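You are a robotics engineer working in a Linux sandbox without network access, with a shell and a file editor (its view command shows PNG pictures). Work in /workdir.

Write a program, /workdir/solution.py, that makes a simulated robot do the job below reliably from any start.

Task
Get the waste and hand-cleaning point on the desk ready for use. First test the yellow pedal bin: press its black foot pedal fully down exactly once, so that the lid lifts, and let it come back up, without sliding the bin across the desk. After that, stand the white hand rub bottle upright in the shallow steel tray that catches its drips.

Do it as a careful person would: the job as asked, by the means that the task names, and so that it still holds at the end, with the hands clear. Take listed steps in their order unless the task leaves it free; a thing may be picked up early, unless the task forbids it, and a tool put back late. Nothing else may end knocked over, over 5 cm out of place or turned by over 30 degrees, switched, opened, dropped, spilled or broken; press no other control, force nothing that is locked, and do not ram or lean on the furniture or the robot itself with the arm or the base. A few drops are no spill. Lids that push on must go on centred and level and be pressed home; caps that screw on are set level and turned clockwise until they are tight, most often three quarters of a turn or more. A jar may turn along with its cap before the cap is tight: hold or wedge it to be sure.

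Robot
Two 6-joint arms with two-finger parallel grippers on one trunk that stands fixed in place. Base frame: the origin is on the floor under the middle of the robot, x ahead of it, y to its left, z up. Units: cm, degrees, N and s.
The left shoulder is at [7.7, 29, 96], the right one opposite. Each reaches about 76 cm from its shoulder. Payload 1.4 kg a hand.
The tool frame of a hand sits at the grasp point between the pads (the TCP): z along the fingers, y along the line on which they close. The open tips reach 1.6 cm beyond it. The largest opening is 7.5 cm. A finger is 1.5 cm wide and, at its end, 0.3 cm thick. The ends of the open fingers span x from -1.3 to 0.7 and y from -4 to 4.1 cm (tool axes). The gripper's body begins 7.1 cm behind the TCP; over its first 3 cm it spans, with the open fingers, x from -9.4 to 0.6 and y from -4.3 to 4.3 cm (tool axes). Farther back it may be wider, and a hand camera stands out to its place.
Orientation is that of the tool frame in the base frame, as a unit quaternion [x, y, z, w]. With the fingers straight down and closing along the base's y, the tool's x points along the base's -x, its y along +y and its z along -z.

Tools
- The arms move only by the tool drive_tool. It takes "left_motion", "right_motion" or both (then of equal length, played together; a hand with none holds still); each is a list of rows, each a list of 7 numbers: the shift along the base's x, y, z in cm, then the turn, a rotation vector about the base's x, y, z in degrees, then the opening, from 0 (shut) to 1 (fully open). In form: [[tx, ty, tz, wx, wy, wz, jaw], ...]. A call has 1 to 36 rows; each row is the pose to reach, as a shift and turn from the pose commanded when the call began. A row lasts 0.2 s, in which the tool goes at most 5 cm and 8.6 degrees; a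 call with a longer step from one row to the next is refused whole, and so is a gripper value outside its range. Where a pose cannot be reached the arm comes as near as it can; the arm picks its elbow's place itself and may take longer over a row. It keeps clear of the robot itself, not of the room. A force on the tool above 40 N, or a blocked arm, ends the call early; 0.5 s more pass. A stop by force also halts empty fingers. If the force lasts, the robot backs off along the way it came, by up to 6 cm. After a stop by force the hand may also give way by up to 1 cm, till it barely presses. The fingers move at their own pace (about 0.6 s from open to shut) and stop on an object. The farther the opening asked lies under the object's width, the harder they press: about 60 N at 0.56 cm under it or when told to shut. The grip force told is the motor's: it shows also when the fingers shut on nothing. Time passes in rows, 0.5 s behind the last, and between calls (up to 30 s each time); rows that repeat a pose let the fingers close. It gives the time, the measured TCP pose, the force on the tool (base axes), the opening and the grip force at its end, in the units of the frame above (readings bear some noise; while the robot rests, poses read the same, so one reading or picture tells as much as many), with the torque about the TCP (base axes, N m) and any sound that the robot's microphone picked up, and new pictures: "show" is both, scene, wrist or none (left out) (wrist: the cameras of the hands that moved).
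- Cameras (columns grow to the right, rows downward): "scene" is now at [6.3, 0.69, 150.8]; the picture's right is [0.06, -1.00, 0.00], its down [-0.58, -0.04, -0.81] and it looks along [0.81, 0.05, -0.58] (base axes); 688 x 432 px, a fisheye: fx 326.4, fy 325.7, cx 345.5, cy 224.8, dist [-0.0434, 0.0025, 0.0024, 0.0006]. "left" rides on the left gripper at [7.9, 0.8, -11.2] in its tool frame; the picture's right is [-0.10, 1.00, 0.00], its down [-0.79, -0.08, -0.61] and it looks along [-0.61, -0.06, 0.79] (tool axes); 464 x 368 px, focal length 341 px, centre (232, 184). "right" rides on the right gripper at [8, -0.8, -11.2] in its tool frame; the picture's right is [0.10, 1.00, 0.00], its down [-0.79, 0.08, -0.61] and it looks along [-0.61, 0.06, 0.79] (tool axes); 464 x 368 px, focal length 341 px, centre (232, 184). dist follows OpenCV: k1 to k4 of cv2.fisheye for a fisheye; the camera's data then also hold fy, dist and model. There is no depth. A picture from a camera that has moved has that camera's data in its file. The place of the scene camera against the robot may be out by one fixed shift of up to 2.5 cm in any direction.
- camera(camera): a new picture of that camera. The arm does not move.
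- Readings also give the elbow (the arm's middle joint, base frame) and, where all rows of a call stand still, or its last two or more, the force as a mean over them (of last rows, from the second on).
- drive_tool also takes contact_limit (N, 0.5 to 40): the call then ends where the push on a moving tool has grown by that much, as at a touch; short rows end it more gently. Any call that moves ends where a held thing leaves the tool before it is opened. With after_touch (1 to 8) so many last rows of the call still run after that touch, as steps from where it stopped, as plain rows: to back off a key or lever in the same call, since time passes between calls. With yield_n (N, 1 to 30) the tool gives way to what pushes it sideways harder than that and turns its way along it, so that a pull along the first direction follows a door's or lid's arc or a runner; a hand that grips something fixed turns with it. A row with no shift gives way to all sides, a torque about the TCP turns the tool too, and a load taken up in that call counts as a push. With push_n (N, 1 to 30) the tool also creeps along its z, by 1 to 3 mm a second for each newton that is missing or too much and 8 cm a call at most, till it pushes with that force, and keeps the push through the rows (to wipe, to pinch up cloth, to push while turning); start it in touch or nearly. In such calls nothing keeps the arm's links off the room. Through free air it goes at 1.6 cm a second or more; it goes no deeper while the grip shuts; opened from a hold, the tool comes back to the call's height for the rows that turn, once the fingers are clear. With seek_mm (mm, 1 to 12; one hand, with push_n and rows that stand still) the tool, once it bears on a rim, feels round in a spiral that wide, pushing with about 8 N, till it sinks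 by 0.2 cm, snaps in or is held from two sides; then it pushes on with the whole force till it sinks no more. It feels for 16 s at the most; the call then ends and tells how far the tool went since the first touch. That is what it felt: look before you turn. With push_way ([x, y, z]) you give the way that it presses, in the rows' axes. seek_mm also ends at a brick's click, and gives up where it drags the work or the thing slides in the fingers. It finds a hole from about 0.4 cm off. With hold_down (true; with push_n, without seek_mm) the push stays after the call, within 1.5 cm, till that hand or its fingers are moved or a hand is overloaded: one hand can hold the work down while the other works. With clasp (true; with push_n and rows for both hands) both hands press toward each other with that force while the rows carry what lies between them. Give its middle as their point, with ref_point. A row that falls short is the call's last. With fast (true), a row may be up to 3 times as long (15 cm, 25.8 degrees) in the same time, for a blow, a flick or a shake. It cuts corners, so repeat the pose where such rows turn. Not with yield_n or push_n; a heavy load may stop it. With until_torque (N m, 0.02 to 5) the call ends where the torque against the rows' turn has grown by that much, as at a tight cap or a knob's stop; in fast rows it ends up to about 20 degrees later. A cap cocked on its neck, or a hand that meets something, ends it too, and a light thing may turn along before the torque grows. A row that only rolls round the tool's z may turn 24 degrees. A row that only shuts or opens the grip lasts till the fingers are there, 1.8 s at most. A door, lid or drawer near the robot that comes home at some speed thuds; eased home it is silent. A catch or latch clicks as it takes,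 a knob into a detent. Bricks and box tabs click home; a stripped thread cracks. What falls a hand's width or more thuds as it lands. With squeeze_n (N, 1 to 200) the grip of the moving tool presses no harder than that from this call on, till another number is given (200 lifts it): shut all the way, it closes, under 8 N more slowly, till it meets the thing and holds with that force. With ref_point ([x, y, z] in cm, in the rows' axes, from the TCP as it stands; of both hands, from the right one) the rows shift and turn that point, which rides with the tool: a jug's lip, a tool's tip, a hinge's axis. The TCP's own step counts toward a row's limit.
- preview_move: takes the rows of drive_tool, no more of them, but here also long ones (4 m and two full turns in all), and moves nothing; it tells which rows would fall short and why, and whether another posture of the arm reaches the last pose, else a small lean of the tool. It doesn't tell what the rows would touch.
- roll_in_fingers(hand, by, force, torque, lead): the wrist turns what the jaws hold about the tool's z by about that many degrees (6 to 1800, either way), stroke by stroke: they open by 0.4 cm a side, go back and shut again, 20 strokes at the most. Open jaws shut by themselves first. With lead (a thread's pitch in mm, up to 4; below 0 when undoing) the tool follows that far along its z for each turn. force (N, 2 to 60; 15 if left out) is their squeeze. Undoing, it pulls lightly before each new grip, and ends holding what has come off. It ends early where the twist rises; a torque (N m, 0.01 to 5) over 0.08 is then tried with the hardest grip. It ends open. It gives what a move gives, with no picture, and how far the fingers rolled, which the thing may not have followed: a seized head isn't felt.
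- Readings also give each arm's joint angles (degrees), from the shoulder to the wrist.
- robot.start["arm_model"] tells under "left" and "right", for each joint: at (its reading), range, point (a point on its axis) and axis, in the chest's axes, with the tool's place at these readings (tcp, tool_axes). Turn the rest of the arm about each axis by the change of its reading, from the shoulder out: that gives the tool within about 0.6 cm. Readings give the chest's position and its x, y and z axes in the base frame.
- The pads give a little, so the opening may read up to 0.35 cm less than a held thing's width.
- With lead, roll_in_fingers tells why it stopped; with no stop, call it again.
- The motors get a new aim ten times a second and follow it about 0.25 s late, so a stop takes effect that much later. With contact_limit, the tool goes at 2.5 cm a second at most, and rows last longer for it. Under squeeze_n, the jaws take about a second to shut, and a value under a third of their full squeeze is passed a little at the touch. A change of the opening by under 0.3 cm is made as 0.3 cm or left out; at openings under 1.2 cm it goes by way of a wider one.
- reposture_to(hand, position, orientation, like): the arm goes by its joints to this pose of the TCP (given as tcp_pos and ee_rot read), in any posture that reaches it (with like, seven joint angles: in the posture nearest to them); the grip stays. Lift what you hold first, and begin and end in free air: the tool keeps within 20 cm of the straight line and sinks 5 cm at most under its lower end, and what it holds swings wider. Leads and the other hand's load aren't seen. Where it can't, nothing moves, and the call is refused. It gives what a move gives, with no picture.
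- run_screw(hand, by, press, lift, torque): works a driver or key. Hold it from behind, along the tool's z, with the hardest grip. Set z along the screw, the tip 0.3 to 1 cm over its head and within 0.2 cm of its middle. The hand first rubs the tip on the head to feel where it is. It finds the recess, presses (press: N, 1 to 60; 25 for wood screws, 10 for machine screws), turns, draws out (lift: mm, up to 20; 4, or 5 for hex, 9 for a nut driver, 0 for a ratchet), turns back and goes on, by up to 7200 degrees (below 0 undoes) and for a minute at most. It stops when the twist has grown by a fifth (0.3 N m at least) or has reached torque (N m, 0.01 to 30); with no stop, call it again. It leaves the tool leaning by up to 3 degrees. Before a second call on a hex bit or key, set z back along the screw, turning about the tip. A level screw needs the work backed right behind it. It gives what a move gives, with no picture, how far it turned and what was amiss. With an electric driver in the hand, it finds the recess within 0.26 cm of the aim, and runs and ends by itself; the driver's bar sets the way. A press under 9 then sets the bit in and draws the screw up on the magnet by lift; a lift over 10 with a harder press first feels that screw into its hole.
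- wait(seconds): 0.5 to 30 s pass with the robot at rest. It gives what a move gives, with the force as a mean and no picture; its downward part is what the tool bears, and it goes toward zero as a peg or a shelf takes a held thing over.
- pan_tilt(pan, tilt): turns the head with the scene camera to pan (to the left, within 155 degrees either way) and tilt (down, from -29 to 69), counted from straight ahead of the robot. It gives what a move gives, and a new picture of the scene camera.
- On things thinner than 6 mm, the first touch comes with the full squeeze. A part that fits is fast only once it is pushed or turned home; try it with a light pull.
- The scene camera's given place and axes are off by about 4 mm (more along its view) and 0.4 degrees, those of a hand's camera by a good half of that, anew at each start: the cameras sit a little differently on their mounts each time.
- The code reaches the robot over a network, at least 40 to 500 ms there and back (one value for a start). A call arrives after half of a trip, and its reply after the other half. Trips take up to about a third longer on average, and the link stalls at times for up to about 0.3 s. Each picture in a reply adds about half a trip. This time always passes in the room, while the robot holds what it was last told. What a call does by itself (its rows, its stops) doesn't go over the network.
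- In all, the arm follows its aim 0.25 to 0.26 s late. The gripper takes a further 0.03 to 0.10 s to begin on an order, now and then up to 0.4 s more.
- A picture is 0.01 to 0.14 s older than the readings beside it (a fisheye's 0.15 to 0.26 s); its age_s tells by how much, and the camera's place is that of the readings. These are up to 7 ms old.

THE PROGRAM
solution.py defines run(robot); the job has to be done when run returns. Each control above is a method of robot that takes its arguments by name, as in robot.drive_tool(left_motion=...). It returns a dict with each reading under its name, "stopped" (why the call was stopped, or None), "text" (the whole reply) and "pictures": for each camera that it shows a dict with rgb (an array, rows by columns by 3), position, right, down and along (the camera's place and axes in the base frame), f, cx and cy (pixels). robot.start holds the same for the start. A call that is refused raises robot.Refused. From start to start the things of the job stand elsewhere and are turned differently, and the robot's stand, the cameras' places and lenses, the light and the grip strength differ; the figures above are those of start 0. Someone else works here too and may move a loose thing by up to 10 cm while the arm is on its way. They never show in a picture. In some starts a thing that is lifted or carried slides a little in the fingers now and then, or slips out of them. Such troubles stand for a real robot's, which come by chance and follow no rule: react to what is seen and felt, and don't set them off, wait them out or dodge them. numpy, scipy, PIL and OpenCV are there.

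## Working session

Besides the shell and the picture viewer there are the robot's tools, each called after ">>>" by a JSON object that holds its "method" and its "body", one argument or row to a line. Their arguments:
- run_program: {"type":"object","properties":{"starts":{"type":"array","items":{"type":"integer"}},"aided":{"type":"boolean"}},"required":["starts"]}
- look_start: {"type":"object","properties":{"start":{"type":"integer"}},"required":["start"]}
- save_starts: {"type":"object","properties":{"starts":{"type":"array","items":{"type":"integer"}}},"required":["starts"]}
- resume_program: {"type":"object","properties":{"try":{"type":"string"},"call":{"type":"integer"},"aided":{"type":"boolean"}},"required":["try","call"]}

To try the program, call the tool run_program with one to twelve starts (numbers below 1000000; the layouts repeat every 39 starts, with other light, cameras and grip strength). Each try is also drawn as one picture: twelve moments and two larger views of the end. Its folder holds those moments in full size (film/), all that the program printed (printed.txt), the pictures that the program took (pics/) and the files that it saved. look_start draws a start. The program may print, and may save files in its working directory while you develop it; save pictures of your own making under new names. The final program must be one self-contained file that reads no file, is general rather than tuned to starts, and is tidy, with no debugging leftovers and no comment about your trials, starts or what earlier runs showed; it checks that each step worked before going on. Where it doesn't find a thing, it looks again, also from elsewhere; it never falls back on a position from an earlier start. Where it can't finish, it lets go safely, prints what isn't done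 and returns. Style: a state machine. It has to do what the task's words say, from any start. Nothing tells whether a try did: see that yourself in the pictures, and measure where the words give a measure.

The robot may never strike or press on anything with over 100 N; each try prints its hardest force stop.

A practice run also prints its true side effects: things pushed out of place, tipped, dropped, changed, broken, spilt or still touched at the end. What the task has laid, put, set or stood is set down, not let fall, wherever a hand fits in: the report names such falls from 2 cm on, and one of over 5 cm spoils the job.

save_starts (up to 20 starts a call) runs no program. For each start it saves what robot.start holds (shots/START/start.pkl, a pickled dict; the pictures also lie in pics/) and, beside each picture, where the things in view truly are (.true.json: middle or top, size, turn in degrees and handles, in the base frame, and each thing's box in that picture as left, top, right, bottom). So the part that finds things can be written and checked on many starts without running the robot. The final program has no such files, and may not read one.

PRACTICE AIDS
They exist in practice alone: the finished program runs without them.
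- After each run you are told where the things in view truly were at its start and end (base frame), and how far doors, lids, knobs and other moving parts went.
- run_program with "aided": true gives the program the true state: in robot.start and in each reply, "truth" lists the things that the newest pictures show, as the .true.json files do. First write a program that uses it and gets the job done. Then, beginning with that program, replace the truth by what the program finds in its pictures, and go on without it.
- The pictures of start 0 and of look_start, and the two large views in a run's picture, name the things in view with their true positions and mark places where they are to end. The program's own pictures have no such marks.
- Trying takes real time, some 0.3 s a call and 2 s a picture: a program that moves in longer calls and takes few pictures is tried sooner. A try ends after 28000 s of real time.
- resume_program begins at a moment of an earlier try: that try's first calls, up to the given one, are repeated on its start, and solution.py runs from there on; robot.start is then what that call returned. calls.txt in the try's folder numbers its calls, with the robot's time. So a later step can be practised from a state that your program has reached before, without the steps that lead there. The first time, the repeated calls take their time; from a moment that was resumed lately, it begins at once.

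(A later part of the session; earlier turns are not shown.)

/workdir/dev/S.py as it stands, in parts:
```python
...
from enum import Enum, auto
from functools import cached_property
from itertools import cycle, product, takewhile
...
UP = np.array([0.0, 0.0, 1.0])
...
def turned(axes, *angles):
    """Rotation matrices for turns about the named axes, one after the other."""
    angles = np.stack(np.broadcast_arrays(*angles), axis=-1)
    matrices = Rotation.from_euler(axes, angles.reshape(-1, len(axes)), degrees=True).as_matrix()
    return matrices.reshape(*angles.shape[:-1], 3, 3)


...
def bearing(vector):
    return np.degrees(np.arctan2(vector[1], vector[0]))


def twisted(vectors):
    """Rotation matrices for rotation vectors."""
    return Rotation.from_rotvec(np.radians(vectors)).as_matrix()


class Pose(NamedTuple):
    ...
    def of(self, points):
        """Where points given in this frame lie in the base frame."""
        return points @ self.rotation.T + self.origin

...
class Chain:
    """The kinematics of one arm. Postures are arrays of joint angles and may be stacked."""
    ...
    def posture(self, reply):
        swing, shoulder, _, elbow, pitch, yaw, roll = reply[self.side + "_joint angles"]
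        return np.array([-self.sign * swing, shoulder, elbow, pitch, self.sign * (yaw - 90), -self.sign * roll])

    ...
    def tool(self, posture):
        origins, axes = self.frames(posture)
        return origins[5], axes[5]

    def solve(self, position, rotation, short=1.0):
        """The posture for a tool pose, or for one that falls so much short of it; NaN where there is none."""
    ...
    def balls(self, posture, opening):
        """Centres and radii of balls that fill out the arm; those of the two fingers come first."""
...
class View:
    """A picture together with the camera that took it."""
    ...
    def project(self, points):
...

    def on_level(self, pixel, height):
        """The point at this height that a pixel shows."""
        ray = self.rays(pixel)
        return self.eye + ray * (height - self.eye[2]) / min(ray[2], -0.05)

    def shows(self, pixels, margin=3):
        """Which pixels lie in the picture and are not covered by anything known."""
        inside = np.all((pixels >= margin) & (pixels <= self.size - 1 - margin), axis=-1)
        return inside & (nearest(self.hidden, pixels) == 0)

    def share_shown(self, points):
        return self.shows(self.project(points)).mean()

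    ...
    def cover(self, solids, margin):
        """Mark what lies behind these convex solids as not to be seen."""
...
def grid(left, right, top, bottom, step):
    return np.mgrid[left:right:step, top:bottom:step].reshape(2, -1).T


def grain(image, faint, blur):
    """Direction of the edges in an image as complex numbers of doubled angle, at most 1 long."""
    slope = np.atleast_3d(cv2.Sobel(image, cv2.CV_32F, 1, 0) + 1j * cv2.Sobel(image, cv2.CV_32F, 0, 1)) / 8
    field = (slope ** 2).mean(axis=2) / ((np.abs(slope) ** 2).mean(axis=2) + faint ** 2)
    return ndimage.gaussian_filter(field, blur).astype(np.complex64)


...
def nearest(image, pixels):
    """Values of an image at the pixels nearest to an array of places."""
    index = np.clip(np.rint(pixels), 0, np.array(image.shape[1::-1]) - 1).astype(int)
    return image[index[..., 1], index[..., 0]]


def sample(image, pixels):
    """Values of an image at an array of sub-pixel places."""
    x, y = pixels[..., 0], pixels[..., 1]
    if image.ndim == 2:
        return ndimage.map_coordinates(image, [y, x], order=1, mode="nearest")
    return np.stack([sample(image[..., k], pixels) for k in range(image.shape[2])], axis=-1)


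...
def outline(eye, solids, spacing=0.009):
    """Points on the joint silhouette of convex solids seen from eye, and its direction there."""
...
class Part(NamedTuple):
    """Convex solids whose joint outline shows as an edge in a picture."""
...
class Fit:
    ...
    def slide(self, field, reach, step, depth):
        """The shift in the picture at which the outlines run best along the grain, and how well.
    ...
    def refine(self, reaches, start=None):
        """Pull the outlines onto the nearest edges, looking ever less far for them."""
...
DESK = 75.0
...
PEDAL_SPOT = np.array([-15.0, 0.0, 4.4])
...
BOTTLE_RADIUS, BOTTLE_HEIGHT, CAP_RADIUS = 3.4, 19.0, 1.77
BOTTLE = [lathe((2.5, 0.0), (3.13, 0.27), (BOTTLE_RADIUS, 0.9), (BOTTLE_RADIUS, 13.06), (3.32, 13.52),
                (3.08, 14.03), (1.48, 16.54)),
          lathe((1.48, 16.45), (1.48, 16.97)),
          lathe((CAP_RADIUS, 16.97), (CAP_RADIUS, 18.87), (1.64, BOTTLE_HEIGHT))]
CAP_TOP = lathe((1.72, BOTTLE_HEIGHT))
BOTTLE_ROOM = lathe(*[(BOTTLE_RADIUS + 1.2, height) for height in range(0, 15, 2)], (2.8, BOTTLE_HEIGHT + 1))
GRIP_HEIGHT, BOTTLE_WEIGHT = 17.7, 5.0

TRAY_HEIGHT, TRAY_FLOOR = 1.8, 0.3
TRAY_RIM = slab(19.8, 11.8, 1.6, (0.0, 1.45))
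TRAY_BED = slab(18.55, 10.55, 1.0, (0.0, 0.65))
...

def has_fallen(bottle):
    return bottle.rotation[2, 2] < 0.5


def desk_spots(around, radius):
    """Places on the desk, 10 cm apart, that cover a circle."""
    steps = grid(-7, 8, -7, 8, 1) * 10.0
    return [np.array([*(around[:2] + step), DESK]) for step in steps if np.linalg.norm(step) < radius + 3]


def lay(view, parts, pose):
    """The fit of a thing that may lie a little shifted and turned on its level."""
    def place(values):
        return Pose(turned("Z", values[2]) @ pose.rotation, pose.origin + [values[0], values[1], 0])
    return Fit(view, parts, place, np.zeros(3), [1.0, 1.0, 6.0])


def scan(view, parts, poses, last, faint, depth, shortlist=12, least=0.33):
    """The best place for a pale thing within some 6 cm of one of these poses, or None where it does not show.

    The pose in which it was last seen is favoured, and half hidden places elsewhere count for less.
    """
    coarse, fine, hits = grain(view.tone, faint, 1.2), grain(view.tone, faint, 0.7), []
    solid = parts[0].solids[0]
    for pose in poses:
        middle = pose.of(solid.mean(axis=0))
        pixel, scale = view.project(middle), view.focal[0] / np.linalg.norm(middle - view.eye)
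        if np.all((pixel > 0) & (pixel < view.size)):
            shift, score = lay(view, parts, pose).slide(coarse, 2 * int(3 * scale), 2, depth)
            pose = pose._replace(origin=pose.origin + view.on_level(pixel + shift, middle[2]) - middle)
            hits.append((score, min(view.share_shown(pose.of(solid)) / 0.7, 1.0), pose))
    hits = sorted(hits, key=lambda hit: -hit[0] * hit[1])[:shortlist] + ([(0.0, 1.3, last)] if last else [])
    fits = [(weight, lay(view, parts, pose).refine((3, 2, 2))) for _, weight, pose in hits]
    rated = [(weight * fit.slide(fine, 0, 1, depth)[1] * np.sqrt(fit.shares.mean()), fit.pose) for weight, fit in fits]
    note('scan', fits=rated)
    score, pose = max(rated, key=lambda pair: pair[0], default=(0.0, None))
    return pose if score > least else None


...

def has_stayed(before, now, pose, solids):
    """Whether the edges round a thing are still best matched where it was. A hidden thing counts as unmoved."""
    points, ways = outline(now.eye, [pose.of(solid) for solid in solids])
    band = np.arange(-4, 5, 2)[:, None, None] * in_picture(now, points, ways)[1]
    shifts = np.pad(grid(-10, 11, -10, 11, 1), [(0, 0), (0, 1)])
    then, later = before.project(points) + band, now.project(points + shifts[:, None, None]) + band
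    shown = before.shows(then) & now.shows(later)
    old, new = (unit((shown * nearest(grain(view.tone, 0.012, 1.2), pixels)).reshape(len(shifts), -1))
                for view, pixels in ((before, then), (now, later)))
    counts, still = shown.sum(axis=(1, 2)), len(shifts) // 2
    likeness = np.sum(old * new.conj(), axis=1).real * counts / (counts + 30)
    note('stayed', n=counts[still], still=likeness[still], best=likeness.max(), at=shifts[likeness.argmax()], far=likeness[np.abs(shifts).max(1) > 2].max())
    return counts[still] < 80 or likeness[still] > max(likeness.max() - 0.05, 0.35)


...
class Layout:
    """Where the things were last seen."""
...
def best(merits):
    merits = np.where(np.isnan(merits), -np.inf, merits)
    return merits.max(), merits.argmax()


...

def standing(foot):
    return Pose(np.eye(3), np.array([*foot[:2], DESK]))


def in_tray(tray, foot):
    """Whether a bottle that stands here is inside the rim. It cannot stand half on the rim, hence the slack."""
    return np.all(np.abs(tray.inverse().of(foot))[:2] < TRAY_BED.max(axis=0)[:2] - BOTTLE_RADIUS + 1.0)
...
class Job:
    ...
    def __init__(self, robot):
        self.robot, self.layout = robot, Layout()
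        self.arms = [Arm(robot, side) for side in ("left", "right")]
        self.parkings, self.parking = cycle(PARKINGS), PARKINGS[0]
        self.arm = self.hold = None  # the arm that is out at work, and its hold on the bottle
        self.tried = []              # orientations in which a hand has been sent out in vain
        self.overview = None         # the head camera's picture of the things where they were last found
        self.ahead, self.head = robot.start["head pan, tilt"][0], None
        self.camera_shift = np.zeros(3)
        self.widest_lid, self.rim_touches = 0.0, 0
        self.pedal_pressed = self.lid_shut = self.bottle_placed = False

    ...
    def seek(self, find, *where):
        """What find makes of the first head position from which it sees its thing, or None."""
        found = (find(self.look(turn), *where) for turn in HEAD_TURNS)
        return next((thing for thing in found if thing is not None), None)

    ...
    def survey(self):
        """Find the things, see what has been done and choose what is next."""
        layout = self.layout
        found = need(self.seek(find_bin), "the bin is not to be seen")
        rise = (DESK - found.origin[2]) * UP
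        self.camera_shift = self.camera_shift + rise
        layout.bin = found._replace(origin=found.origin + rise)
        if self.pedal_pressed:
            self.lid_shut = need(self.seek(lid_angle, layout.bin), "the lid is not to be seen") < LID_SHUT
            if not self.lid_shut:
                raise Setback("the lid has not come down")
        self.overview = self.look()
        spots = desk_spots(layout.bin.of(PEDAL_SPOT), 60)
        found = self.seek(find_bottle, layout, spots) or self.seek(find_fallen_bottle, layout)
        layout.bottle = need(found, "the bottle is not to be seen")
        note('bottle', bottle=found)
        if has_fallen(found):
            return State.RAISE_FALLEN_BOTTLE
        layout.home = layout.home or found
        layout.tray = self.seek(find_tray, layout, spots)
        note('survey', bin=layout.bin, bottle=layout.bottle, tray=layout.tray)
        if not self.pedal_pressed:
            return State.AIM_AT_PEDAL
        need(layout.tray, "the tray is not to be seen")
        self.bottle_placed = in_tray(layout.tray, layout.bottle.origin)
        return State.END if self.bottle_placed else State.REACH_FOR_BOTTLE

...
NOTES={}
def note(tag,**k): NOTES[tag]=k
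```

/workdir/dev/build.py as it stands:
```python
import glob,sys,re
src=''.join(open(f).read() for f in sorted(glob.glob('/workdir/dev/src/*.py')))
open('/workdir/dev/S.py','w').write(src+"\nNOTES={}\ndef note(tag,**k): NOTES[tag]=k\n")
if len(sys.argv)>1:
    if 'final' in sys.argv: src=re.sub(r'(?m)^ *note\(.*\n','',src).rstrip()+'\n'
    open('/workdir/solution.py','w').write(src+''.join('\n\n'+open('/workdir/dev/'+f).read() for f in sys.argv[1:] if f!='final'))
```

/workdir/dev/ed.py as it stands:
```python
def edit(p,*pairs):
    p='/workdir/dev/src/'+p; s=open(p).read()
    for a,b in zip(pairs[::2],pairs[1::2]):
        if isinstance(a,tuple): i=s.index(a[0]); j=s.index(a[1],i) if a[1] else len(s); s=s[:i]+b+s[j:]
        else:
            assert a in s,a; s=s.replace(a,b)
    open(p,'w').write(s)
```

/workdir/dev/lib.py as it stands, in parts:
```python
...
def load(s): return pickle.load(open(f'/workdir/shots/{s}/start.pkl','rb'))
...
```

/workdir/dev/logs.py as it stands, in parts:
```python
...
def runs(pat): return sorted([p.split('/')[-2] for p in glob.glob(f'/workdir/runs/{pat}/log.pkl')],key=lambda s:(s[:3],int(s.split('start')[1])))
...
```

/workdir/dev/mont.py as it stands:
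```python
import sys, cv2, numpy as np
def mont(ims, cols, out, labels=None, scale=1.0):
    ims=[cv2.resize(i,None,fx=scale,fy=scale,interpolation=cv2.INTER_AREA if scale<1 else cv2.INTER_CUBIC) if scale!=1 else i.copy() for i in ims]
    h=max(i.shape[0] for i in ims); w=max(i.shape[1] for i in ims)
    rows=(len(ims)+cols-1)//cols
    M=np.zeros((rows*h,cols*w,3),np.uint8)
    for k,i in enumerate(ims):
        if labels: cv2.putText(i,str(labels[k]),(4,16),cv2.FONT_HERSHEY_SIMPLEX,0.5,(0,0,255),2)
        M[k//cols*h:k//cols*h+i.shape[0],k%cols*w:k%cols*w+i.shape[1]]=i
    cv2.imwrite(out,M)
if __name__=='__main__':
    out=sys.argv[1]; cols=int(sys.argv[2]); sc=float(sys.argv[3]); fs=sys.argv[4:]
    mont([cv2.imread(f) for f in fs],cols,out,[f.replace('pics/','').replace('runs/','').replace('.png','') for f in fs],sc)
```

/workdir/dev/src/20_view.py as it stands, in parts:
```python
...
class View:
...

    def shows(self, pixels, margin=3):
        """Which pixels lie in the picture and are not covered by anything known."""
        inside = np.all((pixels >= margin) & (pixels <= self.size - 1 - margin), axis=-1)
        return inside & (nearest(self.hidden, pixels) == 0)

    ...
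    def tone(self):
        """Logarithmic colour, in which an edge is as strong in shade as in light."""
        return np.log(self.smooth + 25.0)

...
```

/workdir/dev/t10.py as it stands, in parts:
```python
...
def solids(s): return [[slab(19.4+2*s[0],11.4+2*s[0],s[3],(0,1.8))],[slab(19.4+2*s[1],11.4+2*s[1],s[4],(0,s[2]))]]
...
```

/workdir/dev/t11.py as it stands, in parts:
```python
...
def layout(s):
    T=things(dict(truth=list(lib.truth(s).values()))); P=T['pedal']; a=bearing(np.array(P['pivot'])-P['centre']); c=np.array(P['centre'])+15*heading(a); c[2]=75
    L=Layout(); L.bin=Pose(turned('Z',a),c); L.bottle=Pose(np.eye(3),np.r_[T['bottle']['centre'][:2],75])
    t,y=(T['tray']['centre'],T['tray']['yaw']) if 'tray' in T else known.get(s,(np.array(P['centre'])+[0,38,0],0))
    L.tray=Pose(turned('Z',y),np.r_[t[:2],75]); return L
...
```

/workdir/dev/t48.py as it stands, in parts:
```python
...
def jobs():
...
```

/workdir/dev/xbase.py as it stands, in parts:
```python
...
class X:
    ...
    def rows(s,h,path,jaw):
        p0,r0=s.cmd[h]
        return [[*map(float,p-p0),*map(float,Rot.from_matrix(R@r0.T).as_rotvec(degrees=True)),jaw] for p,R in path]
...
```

View /workdir/view/z.png

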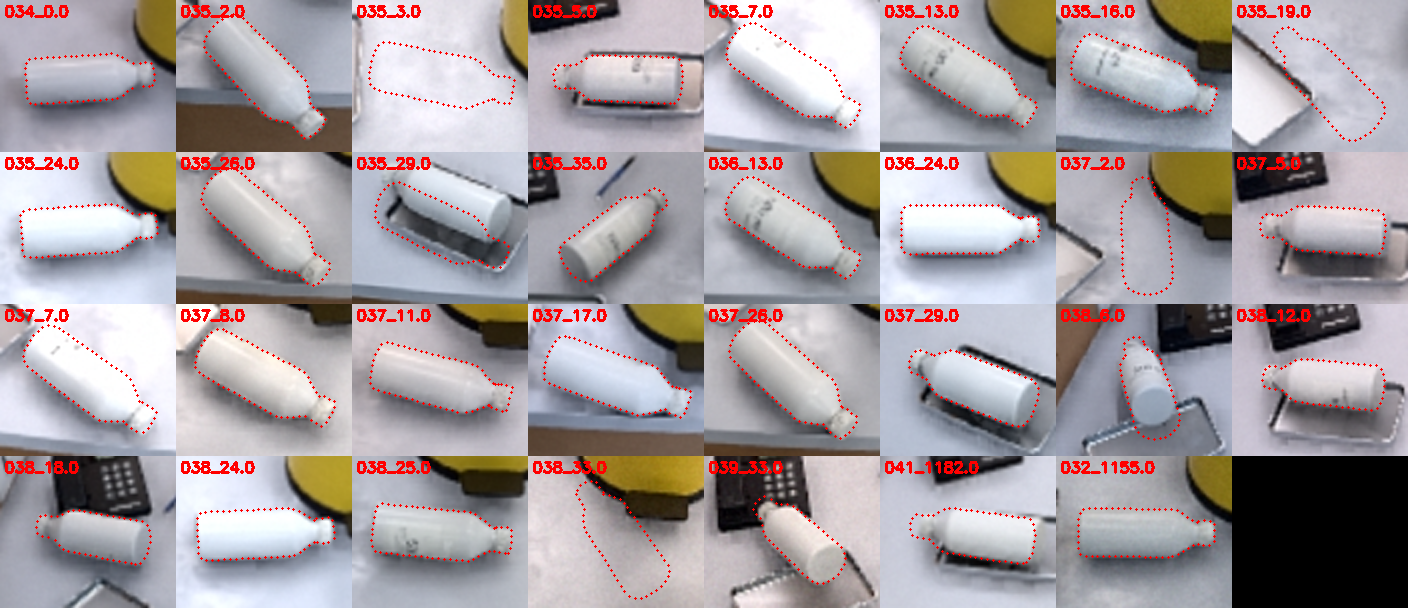

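```bash
cd /workdir/dev && cat > t53.py <<'E'
from t51 import *
R=pickle.load(open('fall_c.pkl','rb'))
ABS=('035_3.','035_19.','037_2.','038_33.')
for e in sys.argv[1:]:
    f=lambda c:eval(e,{},c); tr=[];fa=[];wrong=[]
    for n,C,_ in R:
        b=max(C,key=f)
        if n.startswith(ABS): fa.append((f(b),n)); continue
        ref=max([c for c in C if c['err']<4.2 or '1155' in n],key=lambda c:c['g']*c['sh']**.5,default=None)
        if ref is None or np.linalg.norm(Pose(*b['p']).of(18*UP)-Pose(*ref['p']).of(18*UP))>2.5: wrong.append((f(b),n))
        else: tr.append((f(b),n))
    P=lambda L:' '.join('%s:%.2f'%(n,x) for x,n in L)
    print(e,'\n  true',P(sorted(tr)[:5]),'| absent',P(sorted(fa)[::-1][:3]),'| wrong',P(wrong))
E
python3 t53.py "g*sh**.5" "dg*sh**.5" "(g+raw)/2*sh**.5" "(dg+raw)/2*sh**.5" "min(g,raw)*sh**.5" "min(dg,raw)*sh**.5" "g*ch*sh**.5" "(g+raw+dg)/3*sh**.5" "g*sh"
```

```text
g*sh**.5 
  true 041_1182.3:0.25 041_1182.0:0.32 035_7.0:0.32 037_29.3:0.33 037_29.0:0.35 | absent 037_2.3:0.28 038_33.0:0.23 038_33.3:0.21 | wrong 035_29.0:0.24
dg*sh**.5 
  true 038_6.3:0.36 039_33.3:0.39 038_6.0:0.42 039_33.0:0.42 037_7.3:0.42 | absent 037_2.3:0.27 038_33.3:0.13 038_33.0:0.09 | wrong 035_29.0:0.44
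(g+raw)/2*sh**.5 
  true 035_7.0:0.37 041_1182.0:0.37 037_7.3:0.41 038_6.3:0.41 035_35.0:0.44 | absent 037_2.3:0.27 038_33.0:0.19 038_33.3:0.19 | wrong 035_29.0:0.31 041_1182.3:0.32
(dg+raw)/2*sh**.5 
  true 038_6.3:0.34 041_1182.0:0.42 037_7.3:0.43 035_7.0:0.43 041_1182.3:0.44 | absent 037_2.3:0.27 038_33.3:0.18 035_3.0:0.13 | wrong 035_29.0:0.43 038_6.0:0.42
min(g,raw)*sh**.5 
  true 041_1182.3:0.25 041_1182.0:0.32 035_7.0:0.32 037_29.3:0.33 037_29.0:0.35 | absent 037_2.3:0.27 037_2.0:0.16 038_33.3:0.16 | wrong 035_29.0:0.24 038_6.0:0.41
min(dg,raw)*sh**.5 
  true 039_33.3:0.39 041_1182.3:0.39 038_6.0:0.40 035_7.0:0.41 041_1182.0:0.42 | absent 037_2.3:0.27 038_33.3:0.13 038_33.0:0.09 | wrong 035_29.0:0.43 038_6.3:0.33
g*ch*sh**.5 
  true 041_1182.3:0.24 041_1182.0:0.31 037_29.3:0.31 035_7.0:0.32 037_26.3:0.32 | absent 037_2.3:0.17 038_33.3:0.15 037_2.0:0.15 | wrong 035_29.0:0.24
(g+raw+dg)/3*sh**.5 
  true 041_1182.3:0.36 038_6.3:0.38 041_1182.0:0.39 035_7.0:0.40 037_7.3:0.41 | absent 037_2.3:0.27 038_33.3:0.16 038_33.0:0.15 | wrong 035_29.0:0.35
g*sh 
  true 041_1182.3:0.21 035_7.0:0.27 041_1182.0:0.28 037_29.3:0.31 037_29.0:0.33 | absent 037_2.3:0.19 038_33.0:0.15 038_33.3:0.15 | wrong 035_29.0:0.19
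```

```bash
cd /workdir/dev && cat ed.py; python3 - <<'E'
from ed import edit
edit('20_view.py', '''    def on_level(self, pixel, height):
        """The point at this height that a pixel shows."""
        ray = self.rays(pixel)
        return self.eye + ray * (height - self.eye[2]) / min(ray[2], -0.05)
''', '''    def on_level(self, pixels, height):
        """The points at this height that these pixels show."""
        rays = self.rays(pixels)
        return self.eye + rays * (height - self.eye[2]) / np.minimum(rays[..., 2:], -0.05)

    def change_since(self, earlier, height):
        """By how much the tone of what lies at this height differs from that in an earlier view."""
        pixels = np.stack(np.meshgrid(*map(np.arange, self.size)), axis=-1)
        return self.tone - sample(earlier.tone, earlier.project(self.on_level(pixels, height)))
''')
edit('30_things.py', '''GRIP_HEIGHT, BOTTLE_WEIGHT = 17.7, 5.0
''', '''# Radius, height and relative tone of bands on the near side of the bottle, as it stands lit from above.
BOTTLE_SHADING = np.array([(-1.0, 19.0, 0.22), (0.9, 19.0, 0.22), (CAP_RADIUS, 17.5, -0.16), (2.5, 14.9, 0.06),
                           (BOTTLE_RADIUS, 11.0, -0.07), (BOTTLE_RADIUS, 7.5, -0.11), (BOTTLE_RADIUS, 4.0, -0.16)])
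GRIP_HEIGHT, BOTTLE_WEIGHT = 17.7, 5.0
''', ('def scan(view', 'def has_stayed'), '''def edge_hits(view, parts, poses, faint, depth):
    """For each pose in sight, how well the outlines run along the grain within some 6 cm of it, and where."""
    field = grain(parts[0].image, faint, 1.2)
    for pose in poses:
        middle = pose.of(parts[0].solids[0].mean(axis=0))
        pixel, scale = view.project(middle), view.focal[0] / np.linalg.norm(middle - view.eye)
        if np.all((pixel > 0) & (pixel < view.size)):
            shift, score = lay(view, parts, pose).slide(field, 2 * int(3 * scale), 2, depth)
            yield score, pose._replace(origin=pose.origin + view.on_level(pixel + shift, middle[2]) - middle)


def confirm(view, parts, hits, last, faint, depth, shortlist=12):
    """Lay the outlines of a pale thing on the best hits, and rate them anew.

    The pose in which it was last seen is favoured, and half hidden places elsewhere count for less.
    """
    field = grain(parts[0].image, faint, 0.7)
    hits = [(score, min(view.share_shown(pose.of(parts[0].solids[0])) / 0.7, 1.0), pose) for score, pose in hits]
    hits = sorted(hits, key=lambda hit: -hit[0] * hit[1])[:shortlist] + ([(0.0, 1.3, last)] if last else [])
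    fits = [(weight, lay(view, parts, pose).refine((3, 2, 2))) for _, weight, pose in hits]
    return [(weight * fit.slide(field, 0, 1, depth)[1] * np.sqrt(fit.shares.mean()), fit.pose) for weight, fit in fits]


def likeliest(hits, least):
    note('scan', fits=hits)
    score, pose = max(hits, key=lambda hit: hit[0], default=(0.0, None))
    return pose if score > least else None


def shading_match(view, feet):
    """How well the picture matches the shading of a bottle that stands at each of these places, 1 at best."""
    radii, heights, expected = BOTTLE_SHADING.T
    ways = turned("Z", bearing((view.eye - feet).T)[:, None] + [-55, 0, 55])[..., None, :, 0]
    pixels = view.project(feet[:, None, None] + radii[:, None] * ways + heights[:, None] * UP)
    tones = nearest(view.tone, pixels).mean(axis=-1)
    tones -= tones.mean(axis=(1, 2), keepdims=True)
    match = 2 * np.mean(tones * expected, axis=(1, 2)) / np.mean(tones ** 2 + expected ** 2, axis=(1, 2))
    return match * np.mean(nearest(view.is_pale, pixels) & view.shows(pixels), axis=(1, 2))


def find_bottle(view, layout, spots):
    """The pose of the bottle, standing near one of these spots, or None."""
    hits = []
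    for spot in spots:
        feet = spot + np.pad(grid(-5, 5, -5, 5, 0.5), [(0, 0), (0, 1)])
        matches = shading_match(view, feet)
        hits.append((matches.max(), standing(feet[matches.argmax()])))
    parts = [Part(BOTTLE, view.tone, 0, 0.01), Part([CAP_TOP], view.tone, -1, 0.015)]
    last = layout.bottle if layout.bottle and not has_fallen(layout.bottle) else None
    hits = confirm(view, parts, hits, last, 0.012, 3)
    return likeliest([(score * max(*shading_match(view, pose.origin[None]), 0), pose) for score, pose in hits], 0.2)


def find_fallen_bottle(view, layout, earlier):
    """The pose of the bottle, lying near where it last was, or None. Only what is new since an earlier view counts."""
    parts = [Part(BOTTLE, view.change_since(earlier, DESK + 1.0), 0, 0.01)]
    poses = [Pose(axes, spot + BOTTLE_RADIUS * UP - BOTTLE_HEIGHT / 2 * axes[:, 2])
             for axes, spot in product(turned("ZY", range(0, 360, 6), 90), desk_spots(layout.bottle.origin, 30))]
    return likeliest(confirm(view, parts, edge_hits(view, parts, poses, 0.012, 3), None, 0.012, 3, 40), 0.33)


def find_tray(view, layout, spots):
    """The pose of the tray near one of these spots, or None."""
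    view.cover(map(layout.bottle.of, BOTTLE), 3)
    parts = [Part([TRAY_RIM], view.tone, 1, 0.03), Part([TRAY_BED], view.tone, -1, 0.03)]
    poses = [Pose(*both) for both in product(turned("Z", np.arange(0, 180, 10)), spots)]
    return likeliest(confirm(view, parts, edge_hits(view, parts, poses, 0.04, 6), layout.tray, 0.04, 6), 0.33)


''', '''def has_fallen(bottle):
''', '''def standing(foot):
    return Pose(np.eye(3), np.array([*foot[:2], DESK]))


def has_fallen(bottle):
''')
edit('60_job.py', '''def standing(foot):
    return Pose(np.eye(3), np.array([*foot[:2], DESK]))


''', '')
E
python3 build.py; grep -n "def has_stayed" -B3 src/30_things.py; cat > t54.py <<'E'
# regression of the scene finders
from t48 import jobs
import S,pickle,numpy as np,time
from S import *
from multiprocessing import Pool
top=lambda:max(x[0] for x in S.NOTES['scan']['fits'])
def one(job):
    n,p,sh,b,t=job; lay=Layout(); spots=desk_spots(Pose(*b).of(PEDAL_SPOT),60); t0=time.time()
    f=find_bottle(View(p,sh),lay,spots); F=S.NOTES['scan']['fits']; t0=time.time()-t0
    e=lambda q:99 if t is None else np.linalg.norm((q.origin-t)[:2])
    return n,max([s for s,q in F if e(q)<2],default=0),max([s for s,q in F if e(q)>=2],default=0),e(f) if f else 0,t0
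def two(job):
    d,i=job; lay=Layout(); lay.bottle=standing(d['tray'][1]); t0=time.time()
    f=find_fallen_bottle(View(d['new'][i],d['shift']),lay,View(d['old'],d['shift']))
    return d['run'][:3]+'_'+d['run'][9:]+'.%d'%i,top(),f and tuple(f),time.time()-t0
if __name__=='__main__':
  import sys
  with Pool(2) as P:
    if 's' in sys.argv[1]:
        R=P.map(one,jobs(),8); P_=lambda L,k:' '.join('%s:%.2f'%(r[0],r[k]) for r in L)
        print('true',P_(sorted([r for r in R if r[0][0]!='F'],key=lambda r:r[1])[:7],1),'\nfalse',P_(sorted(R,key=lambda r:-r[2])[:5],2),'\nerr',P_(sorted(R,key=lambda r:-r[3])[:6],3),np.mean([r[4] for r in R]))
    if 'f' in sys.argv[1]:
        D=pickle.load(open('fallen.pkl','rb')); J=[(d,i) for d in D for i in ((0,3) if len(d['new'])>1 else (0,))]
        R=P.map(two,J,1); old=pickle.load(open('fall_c.pkl','rb')); pickle.dump(R,open('fall_new.pkl','wb'))
        for (n,s,f,_),(_,C,_) in zip(R,old):
            ref=Pose(*max(C,key=lambda c:c['g']*c['sh']**.5)['p']); e=np.linalg.norm(Pose(*f).of(18*UP)-ref.of(18*UP)) if f else -1
            if s<.45 or e>1.5: print('%s %.2f e%.1f'%(n,s,e),end=' | ')
        print(np.mean([r[3] for r in R]))
E
python3 t54.py sf
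```

```text
def edit(p,*pairs):
    p='/workdir/dev/src/'+p; s=open(p).read()
    for a,b in zip(pairs[::2],pairs[1::2]):
        if isinstance(a,tuple): i=s.index(a[0]); j=s.index(a[1],i) if a[1] else len(s); s=s[:i]+b+s[j:]
        else:
            assert a in s,a; s=s.replace(a,b)
    open(p,'w').write(s)
186-    return likeliest(confirm(view, parts, edge_hits(view, parts, poses, 0.04, 6), layout.tray, 0.04, 6), 0.33)
187-
188-
189:def has_stayed(before, now, pose, solids):
true 7.2:0.15 7.0:0.18 7.1:0.22 26.0:0.24 1168.0:0.25 1138.2:0.26 115.1:0.26 
false 1170.end:0.16 1131.end:0.16 1173.end:0.15 1185.end:0.15 1134.end:0.15 
err 44.0:1.01 26.2:0.79 115.1:0.76 1131.0:0.62 1149.0:0.58 7.1:0.58 0.34065461838007655
035_3.0 0.35 e11.4 | 035_19.0 0.43 e13.8 | 035_29.0 0.64 e20.6 | 037_2.0 0.41 e5.9 | 037_2.3 0.42 e48.8 | 037_7.3 0.42 e0.0 | 038_6.0 0.47 e40.5 | 038_6.3 0.46 e62.3 | 038_33.0 0.26 e-1.0 | 038_33.3 0.28 e-1.0 | 039_33.0 0.42 e0.0 | 039_33.3 0.36 e22.9 | 041_1182.0 0.49 e1.6 | 041_1182.3 0.53 e1.9 | 4.805623115277758
```

```bash
cd /workdir/dev && python3 - <<'E'
from ed import edit
edit('20_view.py', ('        """By how much the tone','    def shows('), '''        """How much lighter things at this height are than in an earlier view, whose covered parts are painted over."""
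        known = cv2.inpaint(earlier.tone.mean(axis=2), earlier.hidden, 3, cv2.INPAINT_NS)
        pixels = np.stack(np.meshgrid(*map(np.arange, self.size)), axis=-1)
        return self.tone.mean(axis=2) - sample(known, earlier.project(self.on_level(pixels, height)))

''')
edit('30_things.py', '''def find_fallen_bottle(view, layout, earlier):
    """The pose of the bottle, lying near where it last was, or None. Only what is new since an earlier view counts."""
    parts = [Part(BOTTLE, view.change_since(earlier, DESK + 1.0), 0, 0.01)]
''','''def find_fallen_bottle(view, layout, first_view):
    """The pose of the bottle, lying near where it last was, or None. Only edges that were not there at first count."""
    first_view.cover(map(layout.home.of, BOTTLE), 3)
    parts = [Part(BOTTLE, view.change_since(first_view, DESK + 1.0), 0, 0.01)]
''')
E
python3 build.py; sed -i "s/lay.bottle=standing(d\['tray'\]\[1\]);/lay.bottle=standing(d['tray'][1]); lay.home=Pose(*d['bottle']);/" t54.py; python3 t54.py f
```

```text
035_3.0 0.26 e-1.0 | 035_19.0 0.30 e-1.0 | 035_29.0 0.62 e20.5 | 035_35.0 0.42 e2.3 | 037_2.0 0.24 e-1.0 | 037_2.3 0.28 e-1.0 | 037_7.3 0.44 e0.0 | 038_6.0 0.40 e0.2 | 038_6.3 0.46 e62.3 | 038_12.3 0.50 e5.7 | 038_33.0 0.26 e-1.0 | 038_33.3 0.27 e-1.0 | 039_33.0 0.43 e0.0 | 039_33.3 0.36 e22.9 | 041_1182.0 0.47 e23.7 | 041_1182.3 0.52 e2.1 | 4.649584859025245
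```

```bash
cd /workdir/dev && cat > t55.py <<'E'
from t51 import *
D=pickle.load(open('fallen.pkl','rb')); J=[(d,i) for d in D for i in ((0,3) if len(d['new'])>1 else (0,))]; R=pickle.load(open('fall_new.pkl','rb'))
ims=[];labs=[]
for (d,i),(n,s,f,_) in zip(J,R):
    if n not in sys.argv: continue
    p=Pose(*f); view=View(d['new'][i],d['shift']); x,y=view.project(p.of(9.5*UP)).astype(int)
    old=View(d['old'],d['shift']); old.cover(map(Pose(*d['bottle']).of,BOTTLE),3); ch=np.dstack([np.clip(128+300*view.change_since(old,76),0,255)]*3)
    for k,src in enumerate((view.rgb[...,::-1],ch)):
        im=np.pad(src.astype(np.uint8),[(50,50),(50,50),(0,0)])[y+12:y+88,x+6:x+94]
        im=cv2.resize(im,None,fx=2,fy=2,interpolation=cv2.INTER_CUBIC)
        if not k:
            for u in view.project(outline(view.eye,[p.of(k) for k in BOTTLE])[0]): cv2.circle(im,tuple(((u-[x-44,y-38]+.5)*2).astype(int).tolist()),1,(0,0,255),-1)
        ims.append(im); labs.append('' if k else n)
mont(ims,6,'/workdir/view/z.png',labs)
E
python3 t55.py 035_29.0 035_35.0 038_6.3 038_12.3 039_33.3 041_1182.0
```

```text
(no output)
```

View /workdir/view/z.png

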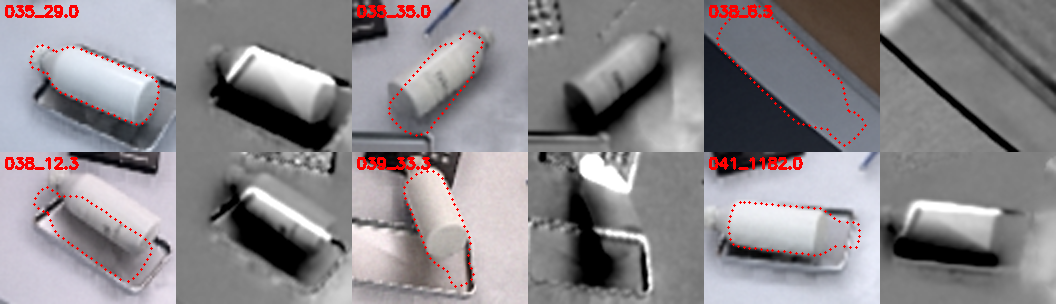

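```bash
cd /workdir/dev && cat > t56.py <<'E'
import S,pickle,numpy as np,time,cv2,sys
from S import *
from multiprocessing import Pool
def fields(view,was,b):
    new,old=grain(view.tone,.012,b),grain(was,.012,b); dg=grain(view.tone-was,.012,b)
    like=np.clip((unit_(new)*old.conj()).real,0,1)
    return dict(raw=new,g=new-old,dg=dg,gp=new*(1-like),m=new*np.minimum(1.5*np.abs(dg),1))
unit_=lambda z:z/(np.abs(z)+1e-9)
def one(job):
    d,i=job
    view,old=View(d['new'][i],d['shift']),View(d['old'],d['shift'])
    px=np.stack(np.meshgrid(*map(np.arange,view.size)),-1)
    was=sample(old.tone,old.project(view.on_level(px,DESK+1)))
    coarse,fine=fields(view,was,1.2),fields(view,was,.7)
    parts=[Part(BOTTLE,view.tone,0,.01)]
    poses=[Pose(a,s+BOTTLE_RADIUS*UP-9.5*a[:,2]) for a in turned('ZY',range(0,360,6),90) for s in desk_spots(d['tray'][1],30)]
    C=[]
    for src,field in dict(m=coarse['m'],h=coarse['raw']-.5*(coarse['raw']-coarse['g'])).items():
        hits=[]
        for pose in poses:
            middle=pose.of(BOTTLE[0].mean(0)); pixel,scale=view.project(middle),view.focal[0]/np.linalg.norm(middle-view.eye)
            if view.shows(pixel):
                shift,score=lay(view,parts,pose).slide(field,2*int(3*scale),2,3)
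                hits.append((score,pose._replace(origin=pose.origin+view.on_level(pixel+shift,middle[2])-middle)))
        for c,p in sorted(hits,key=lambda h:-h[0])[:40]:
            f=lay(view,parts,p).refine((3,2,2)); p=f.pose
            ax=sample(view.tone,view.project(p.of(np.arange(1,18.6,.25)[:,None]*UP))).mean(-1)
            C.append(dict(src=src,p=tuple(p),c=c,sh=f.shares[0],rough=np.abs(np.diff(ax)).sum(),rng=np.ptp(ax),**{k:f.slide(x,0,1,3)[1] for k,x in fine.items()}))
    return d['run'][:3]+'_'+d['run'][9:]+'.%d'%i,C
if __name__=='__main__':
    D=pickle.load(open('fallen.pkl','rb'))
    J=[(d,i) for d in D for i in ((0,3) if len(d['new'])>1 else (0,))]
    with Pool(2) as P: R=P.map(one,J,1)
    ref={n:max(C,key=lambda c:c['g']*c['sh']**.5)['p'] for n,C,_ in pickle.load(open('fall_c.pkl','rb'))}
    ref['035_29.0']=[f for n,s,f,_ in pickle.load(open('fall_new.pkl','rb')) if n=='035_29.0'][0]
    pickle.dump((R,ref),open('fall_d.pkl','wb'))
E
python3 t56.py; cat > t53.py <<'E'
from t51 import *
R,ref=pickle.load(open('fall_d.pkl','rb'))
ABS=('035_3.','035_19.','037_2.','038_33.')
for e in sys.argv[1:]:
    f=lambda c:eval(e,{},c); tr=[];fa=[];wrong=[]
    for n,C in R:
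        b=max(C,key=f)
        if n.startswith(ABS): fa.append((f(b),n)); continue
        if np.linalg.norm(Pose(*b['p']).of(18*UP)-Pose(*ref[n]).of(18*UP))>2.7: wrong.append((f(b),n))
        else: tr.append((f(b),n))
    P=lambda L:' '.join('%s:%.2f'%(n,x) for x,n in L)
    print(e,'\n  true',P(sorted(tr)[:4]),'| absent',P(sorted(fa)[::-1][:3]),'| wrong',P(wrong))
E
python3 t53.py "m*sh**.5*(src=='m')" "(raw+g)/2*sh**.5*(src=='h')" "gp*sh**.5" "m*sh**.5-.1*rough"  "(m*sh**.5-.2*rng)*(src=='m')" "((raw+g)/2*sh**.5-.1*rough)*(src=='h')" "(m+gp)/2*sh**.5" "(m+g)/2*sh**.5"
```

```text
m*sh**.5*(src=='m') 
  true 035_7.0:0.42 037_7.3:0.42 035_35.0:0.45 041_1182.0:0.46 | absent 037_2.3:0.29 038_33.0:0.29 038_33.3:0.28 | wrong 038_6.0:0.42 038_6.3:0.40 039_33.3:0.57
(raw+g)/2*sh**.5*(src=='h') 
  true 041_1182.3:0.36 035_7.0:0.38 041_1182.0:0.38 037_7.3:0.41 | absent 038_33.3:0.25 037_2.3:0.24 038_33.0:0.19 | wrong 
gp*sh**.5 
  true 037_29.3:0.26 041_1182.3:0.27 041_1182.0:0.29 035_29.0:0.29 | absent 037_2.3:0.23 038_33.0:0.15 038_33.3:0.15 | wrong 
m*sh**.5-.1*rough 
  true 035_35.0:0.34 037_7.3:0.38 035_7.0:0.39 041_1182.0:0.41 | absent 037_2.3:0.27 035_3.0:0.27 038_33.3:0.24 | wrong 038_6.0:0.35 038_6.3:0.36 039_33.3:0.53
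(m*sh**.5-.2*rng)*(src=='m') 
  true 035_35.0:0.35 037_7.3:0.39 035_7.0:0.39 041_1182.0:0.41 | absent 035_3.0:0.27 037_2.3:0.27 038_33.3:0.25 | wrong 038_6.0:0.38 038_6.3:0.36 039_33.3:0.53
((raw+g)/2*sh**.5-.1*rough)*(src=='h') 
  true 041_1182.3:0.32 035_35.0:0.32 041_1182.0:0.33 035_7.0:0.35 | absent 037_2.3:0.22 038_33.3:0.17 038_33.0:0.16 | wrong 
(m+gp)/2*sh**.5 
  true 038_6.3:0.35 035_7.0:0.36 037_7.3:0.37 041_1182.0:0.37 | absent 037_2.3:0.23 038_33.3:0.21 038_33.0:0.20 | wrong 039_33.3:0.53
(m+g)/2*sh**.5 
  true 041_1182.3:0.36 035_7.0:0.37 041_1182.0:0.38 037_7.3:0.40 | absent 037_2.3:0.24 038_33.3:0.18 038_33.0:0.17 | wrong 
```

```bash
cd /workdir/dev && python3 - <<'E'
from ed import edit
edit('20_view.py', ('    def change_since','    def shows('), '''    def redraw(self, other, height):
        """The tone of another view, redrawn so that what lies at this height shows where it does in this one."""
        pixels = np.stack(np.meshgrid(*map(np.arange, self.size)), axis=-1)
        return sample(other.tone, other.project(self.on_level(pixels, height)))

''')
edit('00_head.py','from functools import cached_property','from functools import cached_property, partial')
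edit('30_things.py', ('def find_fallen_bottle','def find_tray'), '''def find_fallen_bottle(view, layout, first_view):
    """The pose of the bottle, lying near where it last was, or None. Edges that were there at first count for less."""
    def grains(blur):
        return grain(view.tone, 0.012, blur) - grain(view.redraw(first_view, DESK + 1.0), 0.012, blur) / 2
    parts = [Part(BOTTLE, view.tone, 0, 0.01)]
    poses = [Pose(axes, spot + BOTTLE_RADIUS * UP - BOTTLE_HEIGHT / 2 * axes[:, 2])
             for axes, spot in product(turned("ZY", range(0, 360, 6), 90), desk_spots(layout.bottle.origin, 30))]
    return likeliest(confirm(view, parts, edge_hits(view, parts, poses, grains, 3), None, grains, 3, 40), 0.31)


''',
'def edge_hits(view, parts, poses, faint, depth):','def edge_hits(view, parts, poses, grains, depth):',
'    field = grain(parts[0].image, faint, 1.2)\n','    field = grains(blur=1.2)\n',
'def confirm(view, parts, hits, last, faint, depth, shortlist=12):','def confirm(view, parts, hits, last, grains, depth, shortlist=12):',
'    field = grain(parts[0].image, faint, 0.7)\n','    field = grains(blur=0.7)\n',
'confirm(view, parts, hits, last, 0.012, 3)','confirm(view, parts, hits, last, partial(grain, view.tone, 0.012), 3)',
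'''    return likeliest(confirm(view, parts, edge_hits(view, parts, poses, 0.04, 6), layout.tray, 0.04, 6), 0.33)
''','''    grains = partial(grain, view.tone, 0.04)
    return likeliest(confirm(view, parts, edge_hits(view, parts, poses, grains, 6), layout.tray, grains, 6), 0.33)
''')
edit('60_job.py','''        found = self.seek(find_bottle, layout, spots) or self.seek(find_fallen_bottle, layout)
''','''        found = self.seek(find_bottle, layout, spots)
        if found is None and self.first_view:
            found = self.seek(find_fallen_bottle, layout, self.first_view)
''','''        layout.home = layout.home or found
''','''        layout.home, self.first_view = layout.home or found, self.first_view or self.overview
''','''        self.ahead, self.head =''','''        self.first_view = None       # the same from when they were first found
        self.ahead, self.head =''')
E
python3 build.py; python3 t54.py f
cat > t57.py <<'E'
import S,pickle,numpy as np,cv2
from S import *
from mont import mont
def panels(view):
    red,green,blue=np.moveaxis(view.smooth,-1,0)
    wood=(red>1.35*blue)&(red>1.1*green)&(red>35)&~view.is_yellow
    feet=np.pad(grid(-20,100,-110,110,2.0),[(0,0),(0,1)],constant_values=DESK)
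    px=view.project(feet[:,None]+np.arange(1,42,4)[:,None]*UP); sh=view.shows(px)
    return feet[((nearest(wood,px)&sh).mean(1)>.9)],wood
if __name__=='__main__':
    D={d['start']:d for d in pickle.load(open('stand.pkl','rb'))}; ims=[];labs=[]
    for s in (1182,1178,1175,1151,103,1125,7,1179,1185):
        d=D[s]; v=View(d['pics'][0],d['shift']); F,wood=panels(v); im=v.rgb[...,::-1].astype(np.uint8).copy()
        for u in v.project(F): cv2.circle(im,tuple(u.astype(int).tolist()),2,(0,255,0),-1)
        ims.append(im); labs.append('%d %d'%(s,len(F)))
    mont(ims,3,'/workdir/view/z.png',labs,.6)
E
python3 t57.py
```

```text
035_3.0 0.16 e-1.0 | 035_7.0 0.38 e0.0 | 035_19.0 0.16 e-1.0 | 035_29.0 0.45 e20.5 | 035_35.0 0.44 e0.0 | 037_2.0 0.18 e-1.0 | 037_2.3 0.24 e-1.0 | 037_7.3 0.41 e0.0 | 038_6.0 0.43 e0.1 | 038_6.3 0.42 e0.5 | 038_33.0 0.19 e-1.0 | 038_33.3 0.25 e-1.0 | 041_1182.0 0.38 e0.0 | 041_1182.3 0.36 e1.4 | 4.2654942110473035
```

View /workdir/view/z.png

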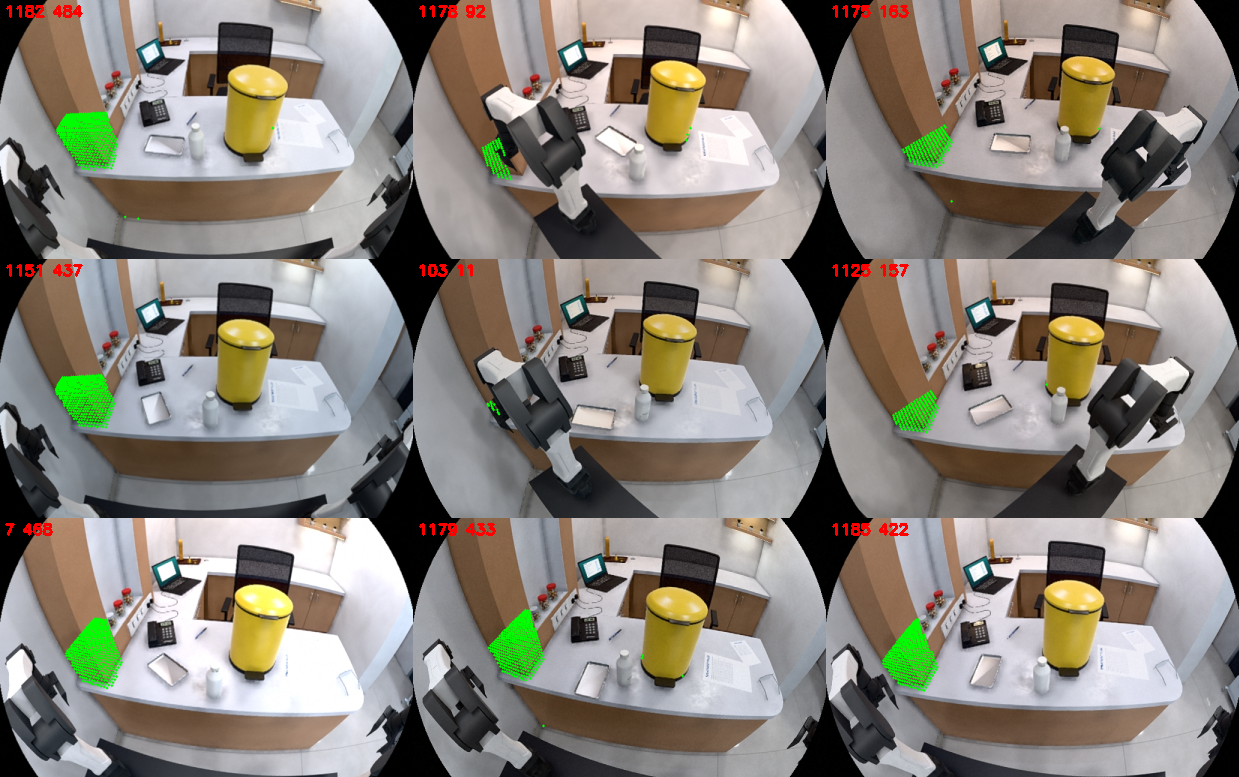

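```bash
cd /workdir/dev && cat > t58.py <<'E'
from t57 import *; from logs import *
from scipy.spatial import cKDTree
out={}
for run in runs('01[5-9]*'):
    try: L=log(run)
    except Exception: continue
    s=int(run.split('start')[1]); start=L[0][2]
    P=[r for n,k,r in L if n in('camera','pan_tilt') and 'scene' in r['pictures']]
    sv=[x for n,k,x in L if n=='note' and k=='survey'][0]
    v=View(P[2]['pictures']['scene'],[0,0,-.9]); F,_=panels(v)
    if len(F)<30: continue
    F=F[np.array([len(x) for x in cKDTree(F).query_ball_point(F,4.1)])>4]; T=cKDTree(F[:,:2])
    c=Chain(start,'left'); best=(99,''); ymax=(0,'')
    q0=c.posture(start); st=''
    for n,k,r in L:
        if n=='note' and k=='state': st=r['state']
        if n=='drive_tool' and 'left_motion' in k:
            p,R=c.tool(q0); rows=np.array(k['left_motion']); Q=c.solve(p+rows[:,:3],twisted(rows[:,3:6])@R,3); Q=Q[np.isfinite(Q[:,0])]
            q0=c.posture(r)
            if not len(Q): continue
            ce,ra=c.balls(Q,7.5); d=(T.query(ce[...,:2])[0]-ra).min(); best=min(best,(d,st)); ymax=max(ymax,((ce[...,1]+ra).max(),st))
    front=F[F[:,0]<F[:,0].min()+7]
    out[s%39]='%d: %.0f %s y%.0f corner(%.0f,%.0f) tray %.0f'%(s%39,best[0],best[1][:5],ymax[0],front[:,0].min(),front[:,1].min(),T.query(sv['tray'][1][:2])[0] if sv['tray'] else -1)
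print(' | '.join(out[k] for k in sorted(out)))
E
python3 t58.py
```

```text
0: 20 WITHD y63 corner(52,60) tray 29 | 1: 7 WITHD y60 corner(44,52) tray 32 | 2: 19 WITHD y63 corner(56,54) tray 39 | 3: 12 WITHD y59 corner(52,46) tray 31 | 4: 16 WITHD y64 corner(50,56) tray 29 | 5: 34 CLEAR y42 corner(72,-12) tray 33 | 6: 10 CARRY y62 corner(52,52) tray 17 | 7: 11 WITHD y62 corner(42,58) tray 25 | 8: 9 WITHD y67 corner(-20,78) tray 53 | 9: 13 WITHD y65 corner(42,62) tray 31 | 10: 9 WITHD y63 corner(46,50) tray 25 | 11: 12 WITHD y61 corner(50,50) tray 33 | 12: -2 WITHD y60 corner(34,34) tray 26 | 13: 16 WITHD y59 corner(56,46) tray 31 | 14: 12 WITHD y63 corner(48,54) tray 38 | 15: 13 WITHD y64 corner(42,62) tray 28 | 16: 13 WITHD y63 corner(46,56) tray 29 | 17: 15 WITHD y62 corner(50,56) tray 38 | 18: -3 WITHD y62 corner(30,32) tray 21 | 19: 12 WITHD y59 corner(52,44) tray 31 | 20: -3 REACH y61 corner(32,32) tray 25 | 21: 9 WITHD y62 corner(40,58) tray 36 | 22: 9 REACH y61 corner(46,52) tray 23 | 23: 7 WITHD y62 corner(44,50) tray 31 | 24: 18 WITHD y58 corner(58,44) tray 30 | 26: 13 WITHD y63 corner(46,58) tray 43 | 27: 10 WITHD y61 corner(46,54) tray 30 | 28: 15 WITHD y60 corner(54,50) tray 29 | 29: 13 REACH y59 corner(52,48) tray 31 | 30: 15 WITHD y62 corner(52,54) tray 40 | 31: 14 WITHD y61 corner(56,52) tray 25 | 32: -4 SET_B y63 corner(30,34) tray 16 | 33: 34 CLEAR y42 corner(72,-10) tray 30 | 34: 14 WITHD y59 corner(54,44) tray 30 | 35: 12 WITHD y61 corner(50,50) tray 28 | 36: 12 REACH y62 corner(48,54) tray 40 | 37: 14 WITHD y60 corner(54,46) tray 45 | 38: 10 WITHD y59 corner(50,44) tray 24
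```

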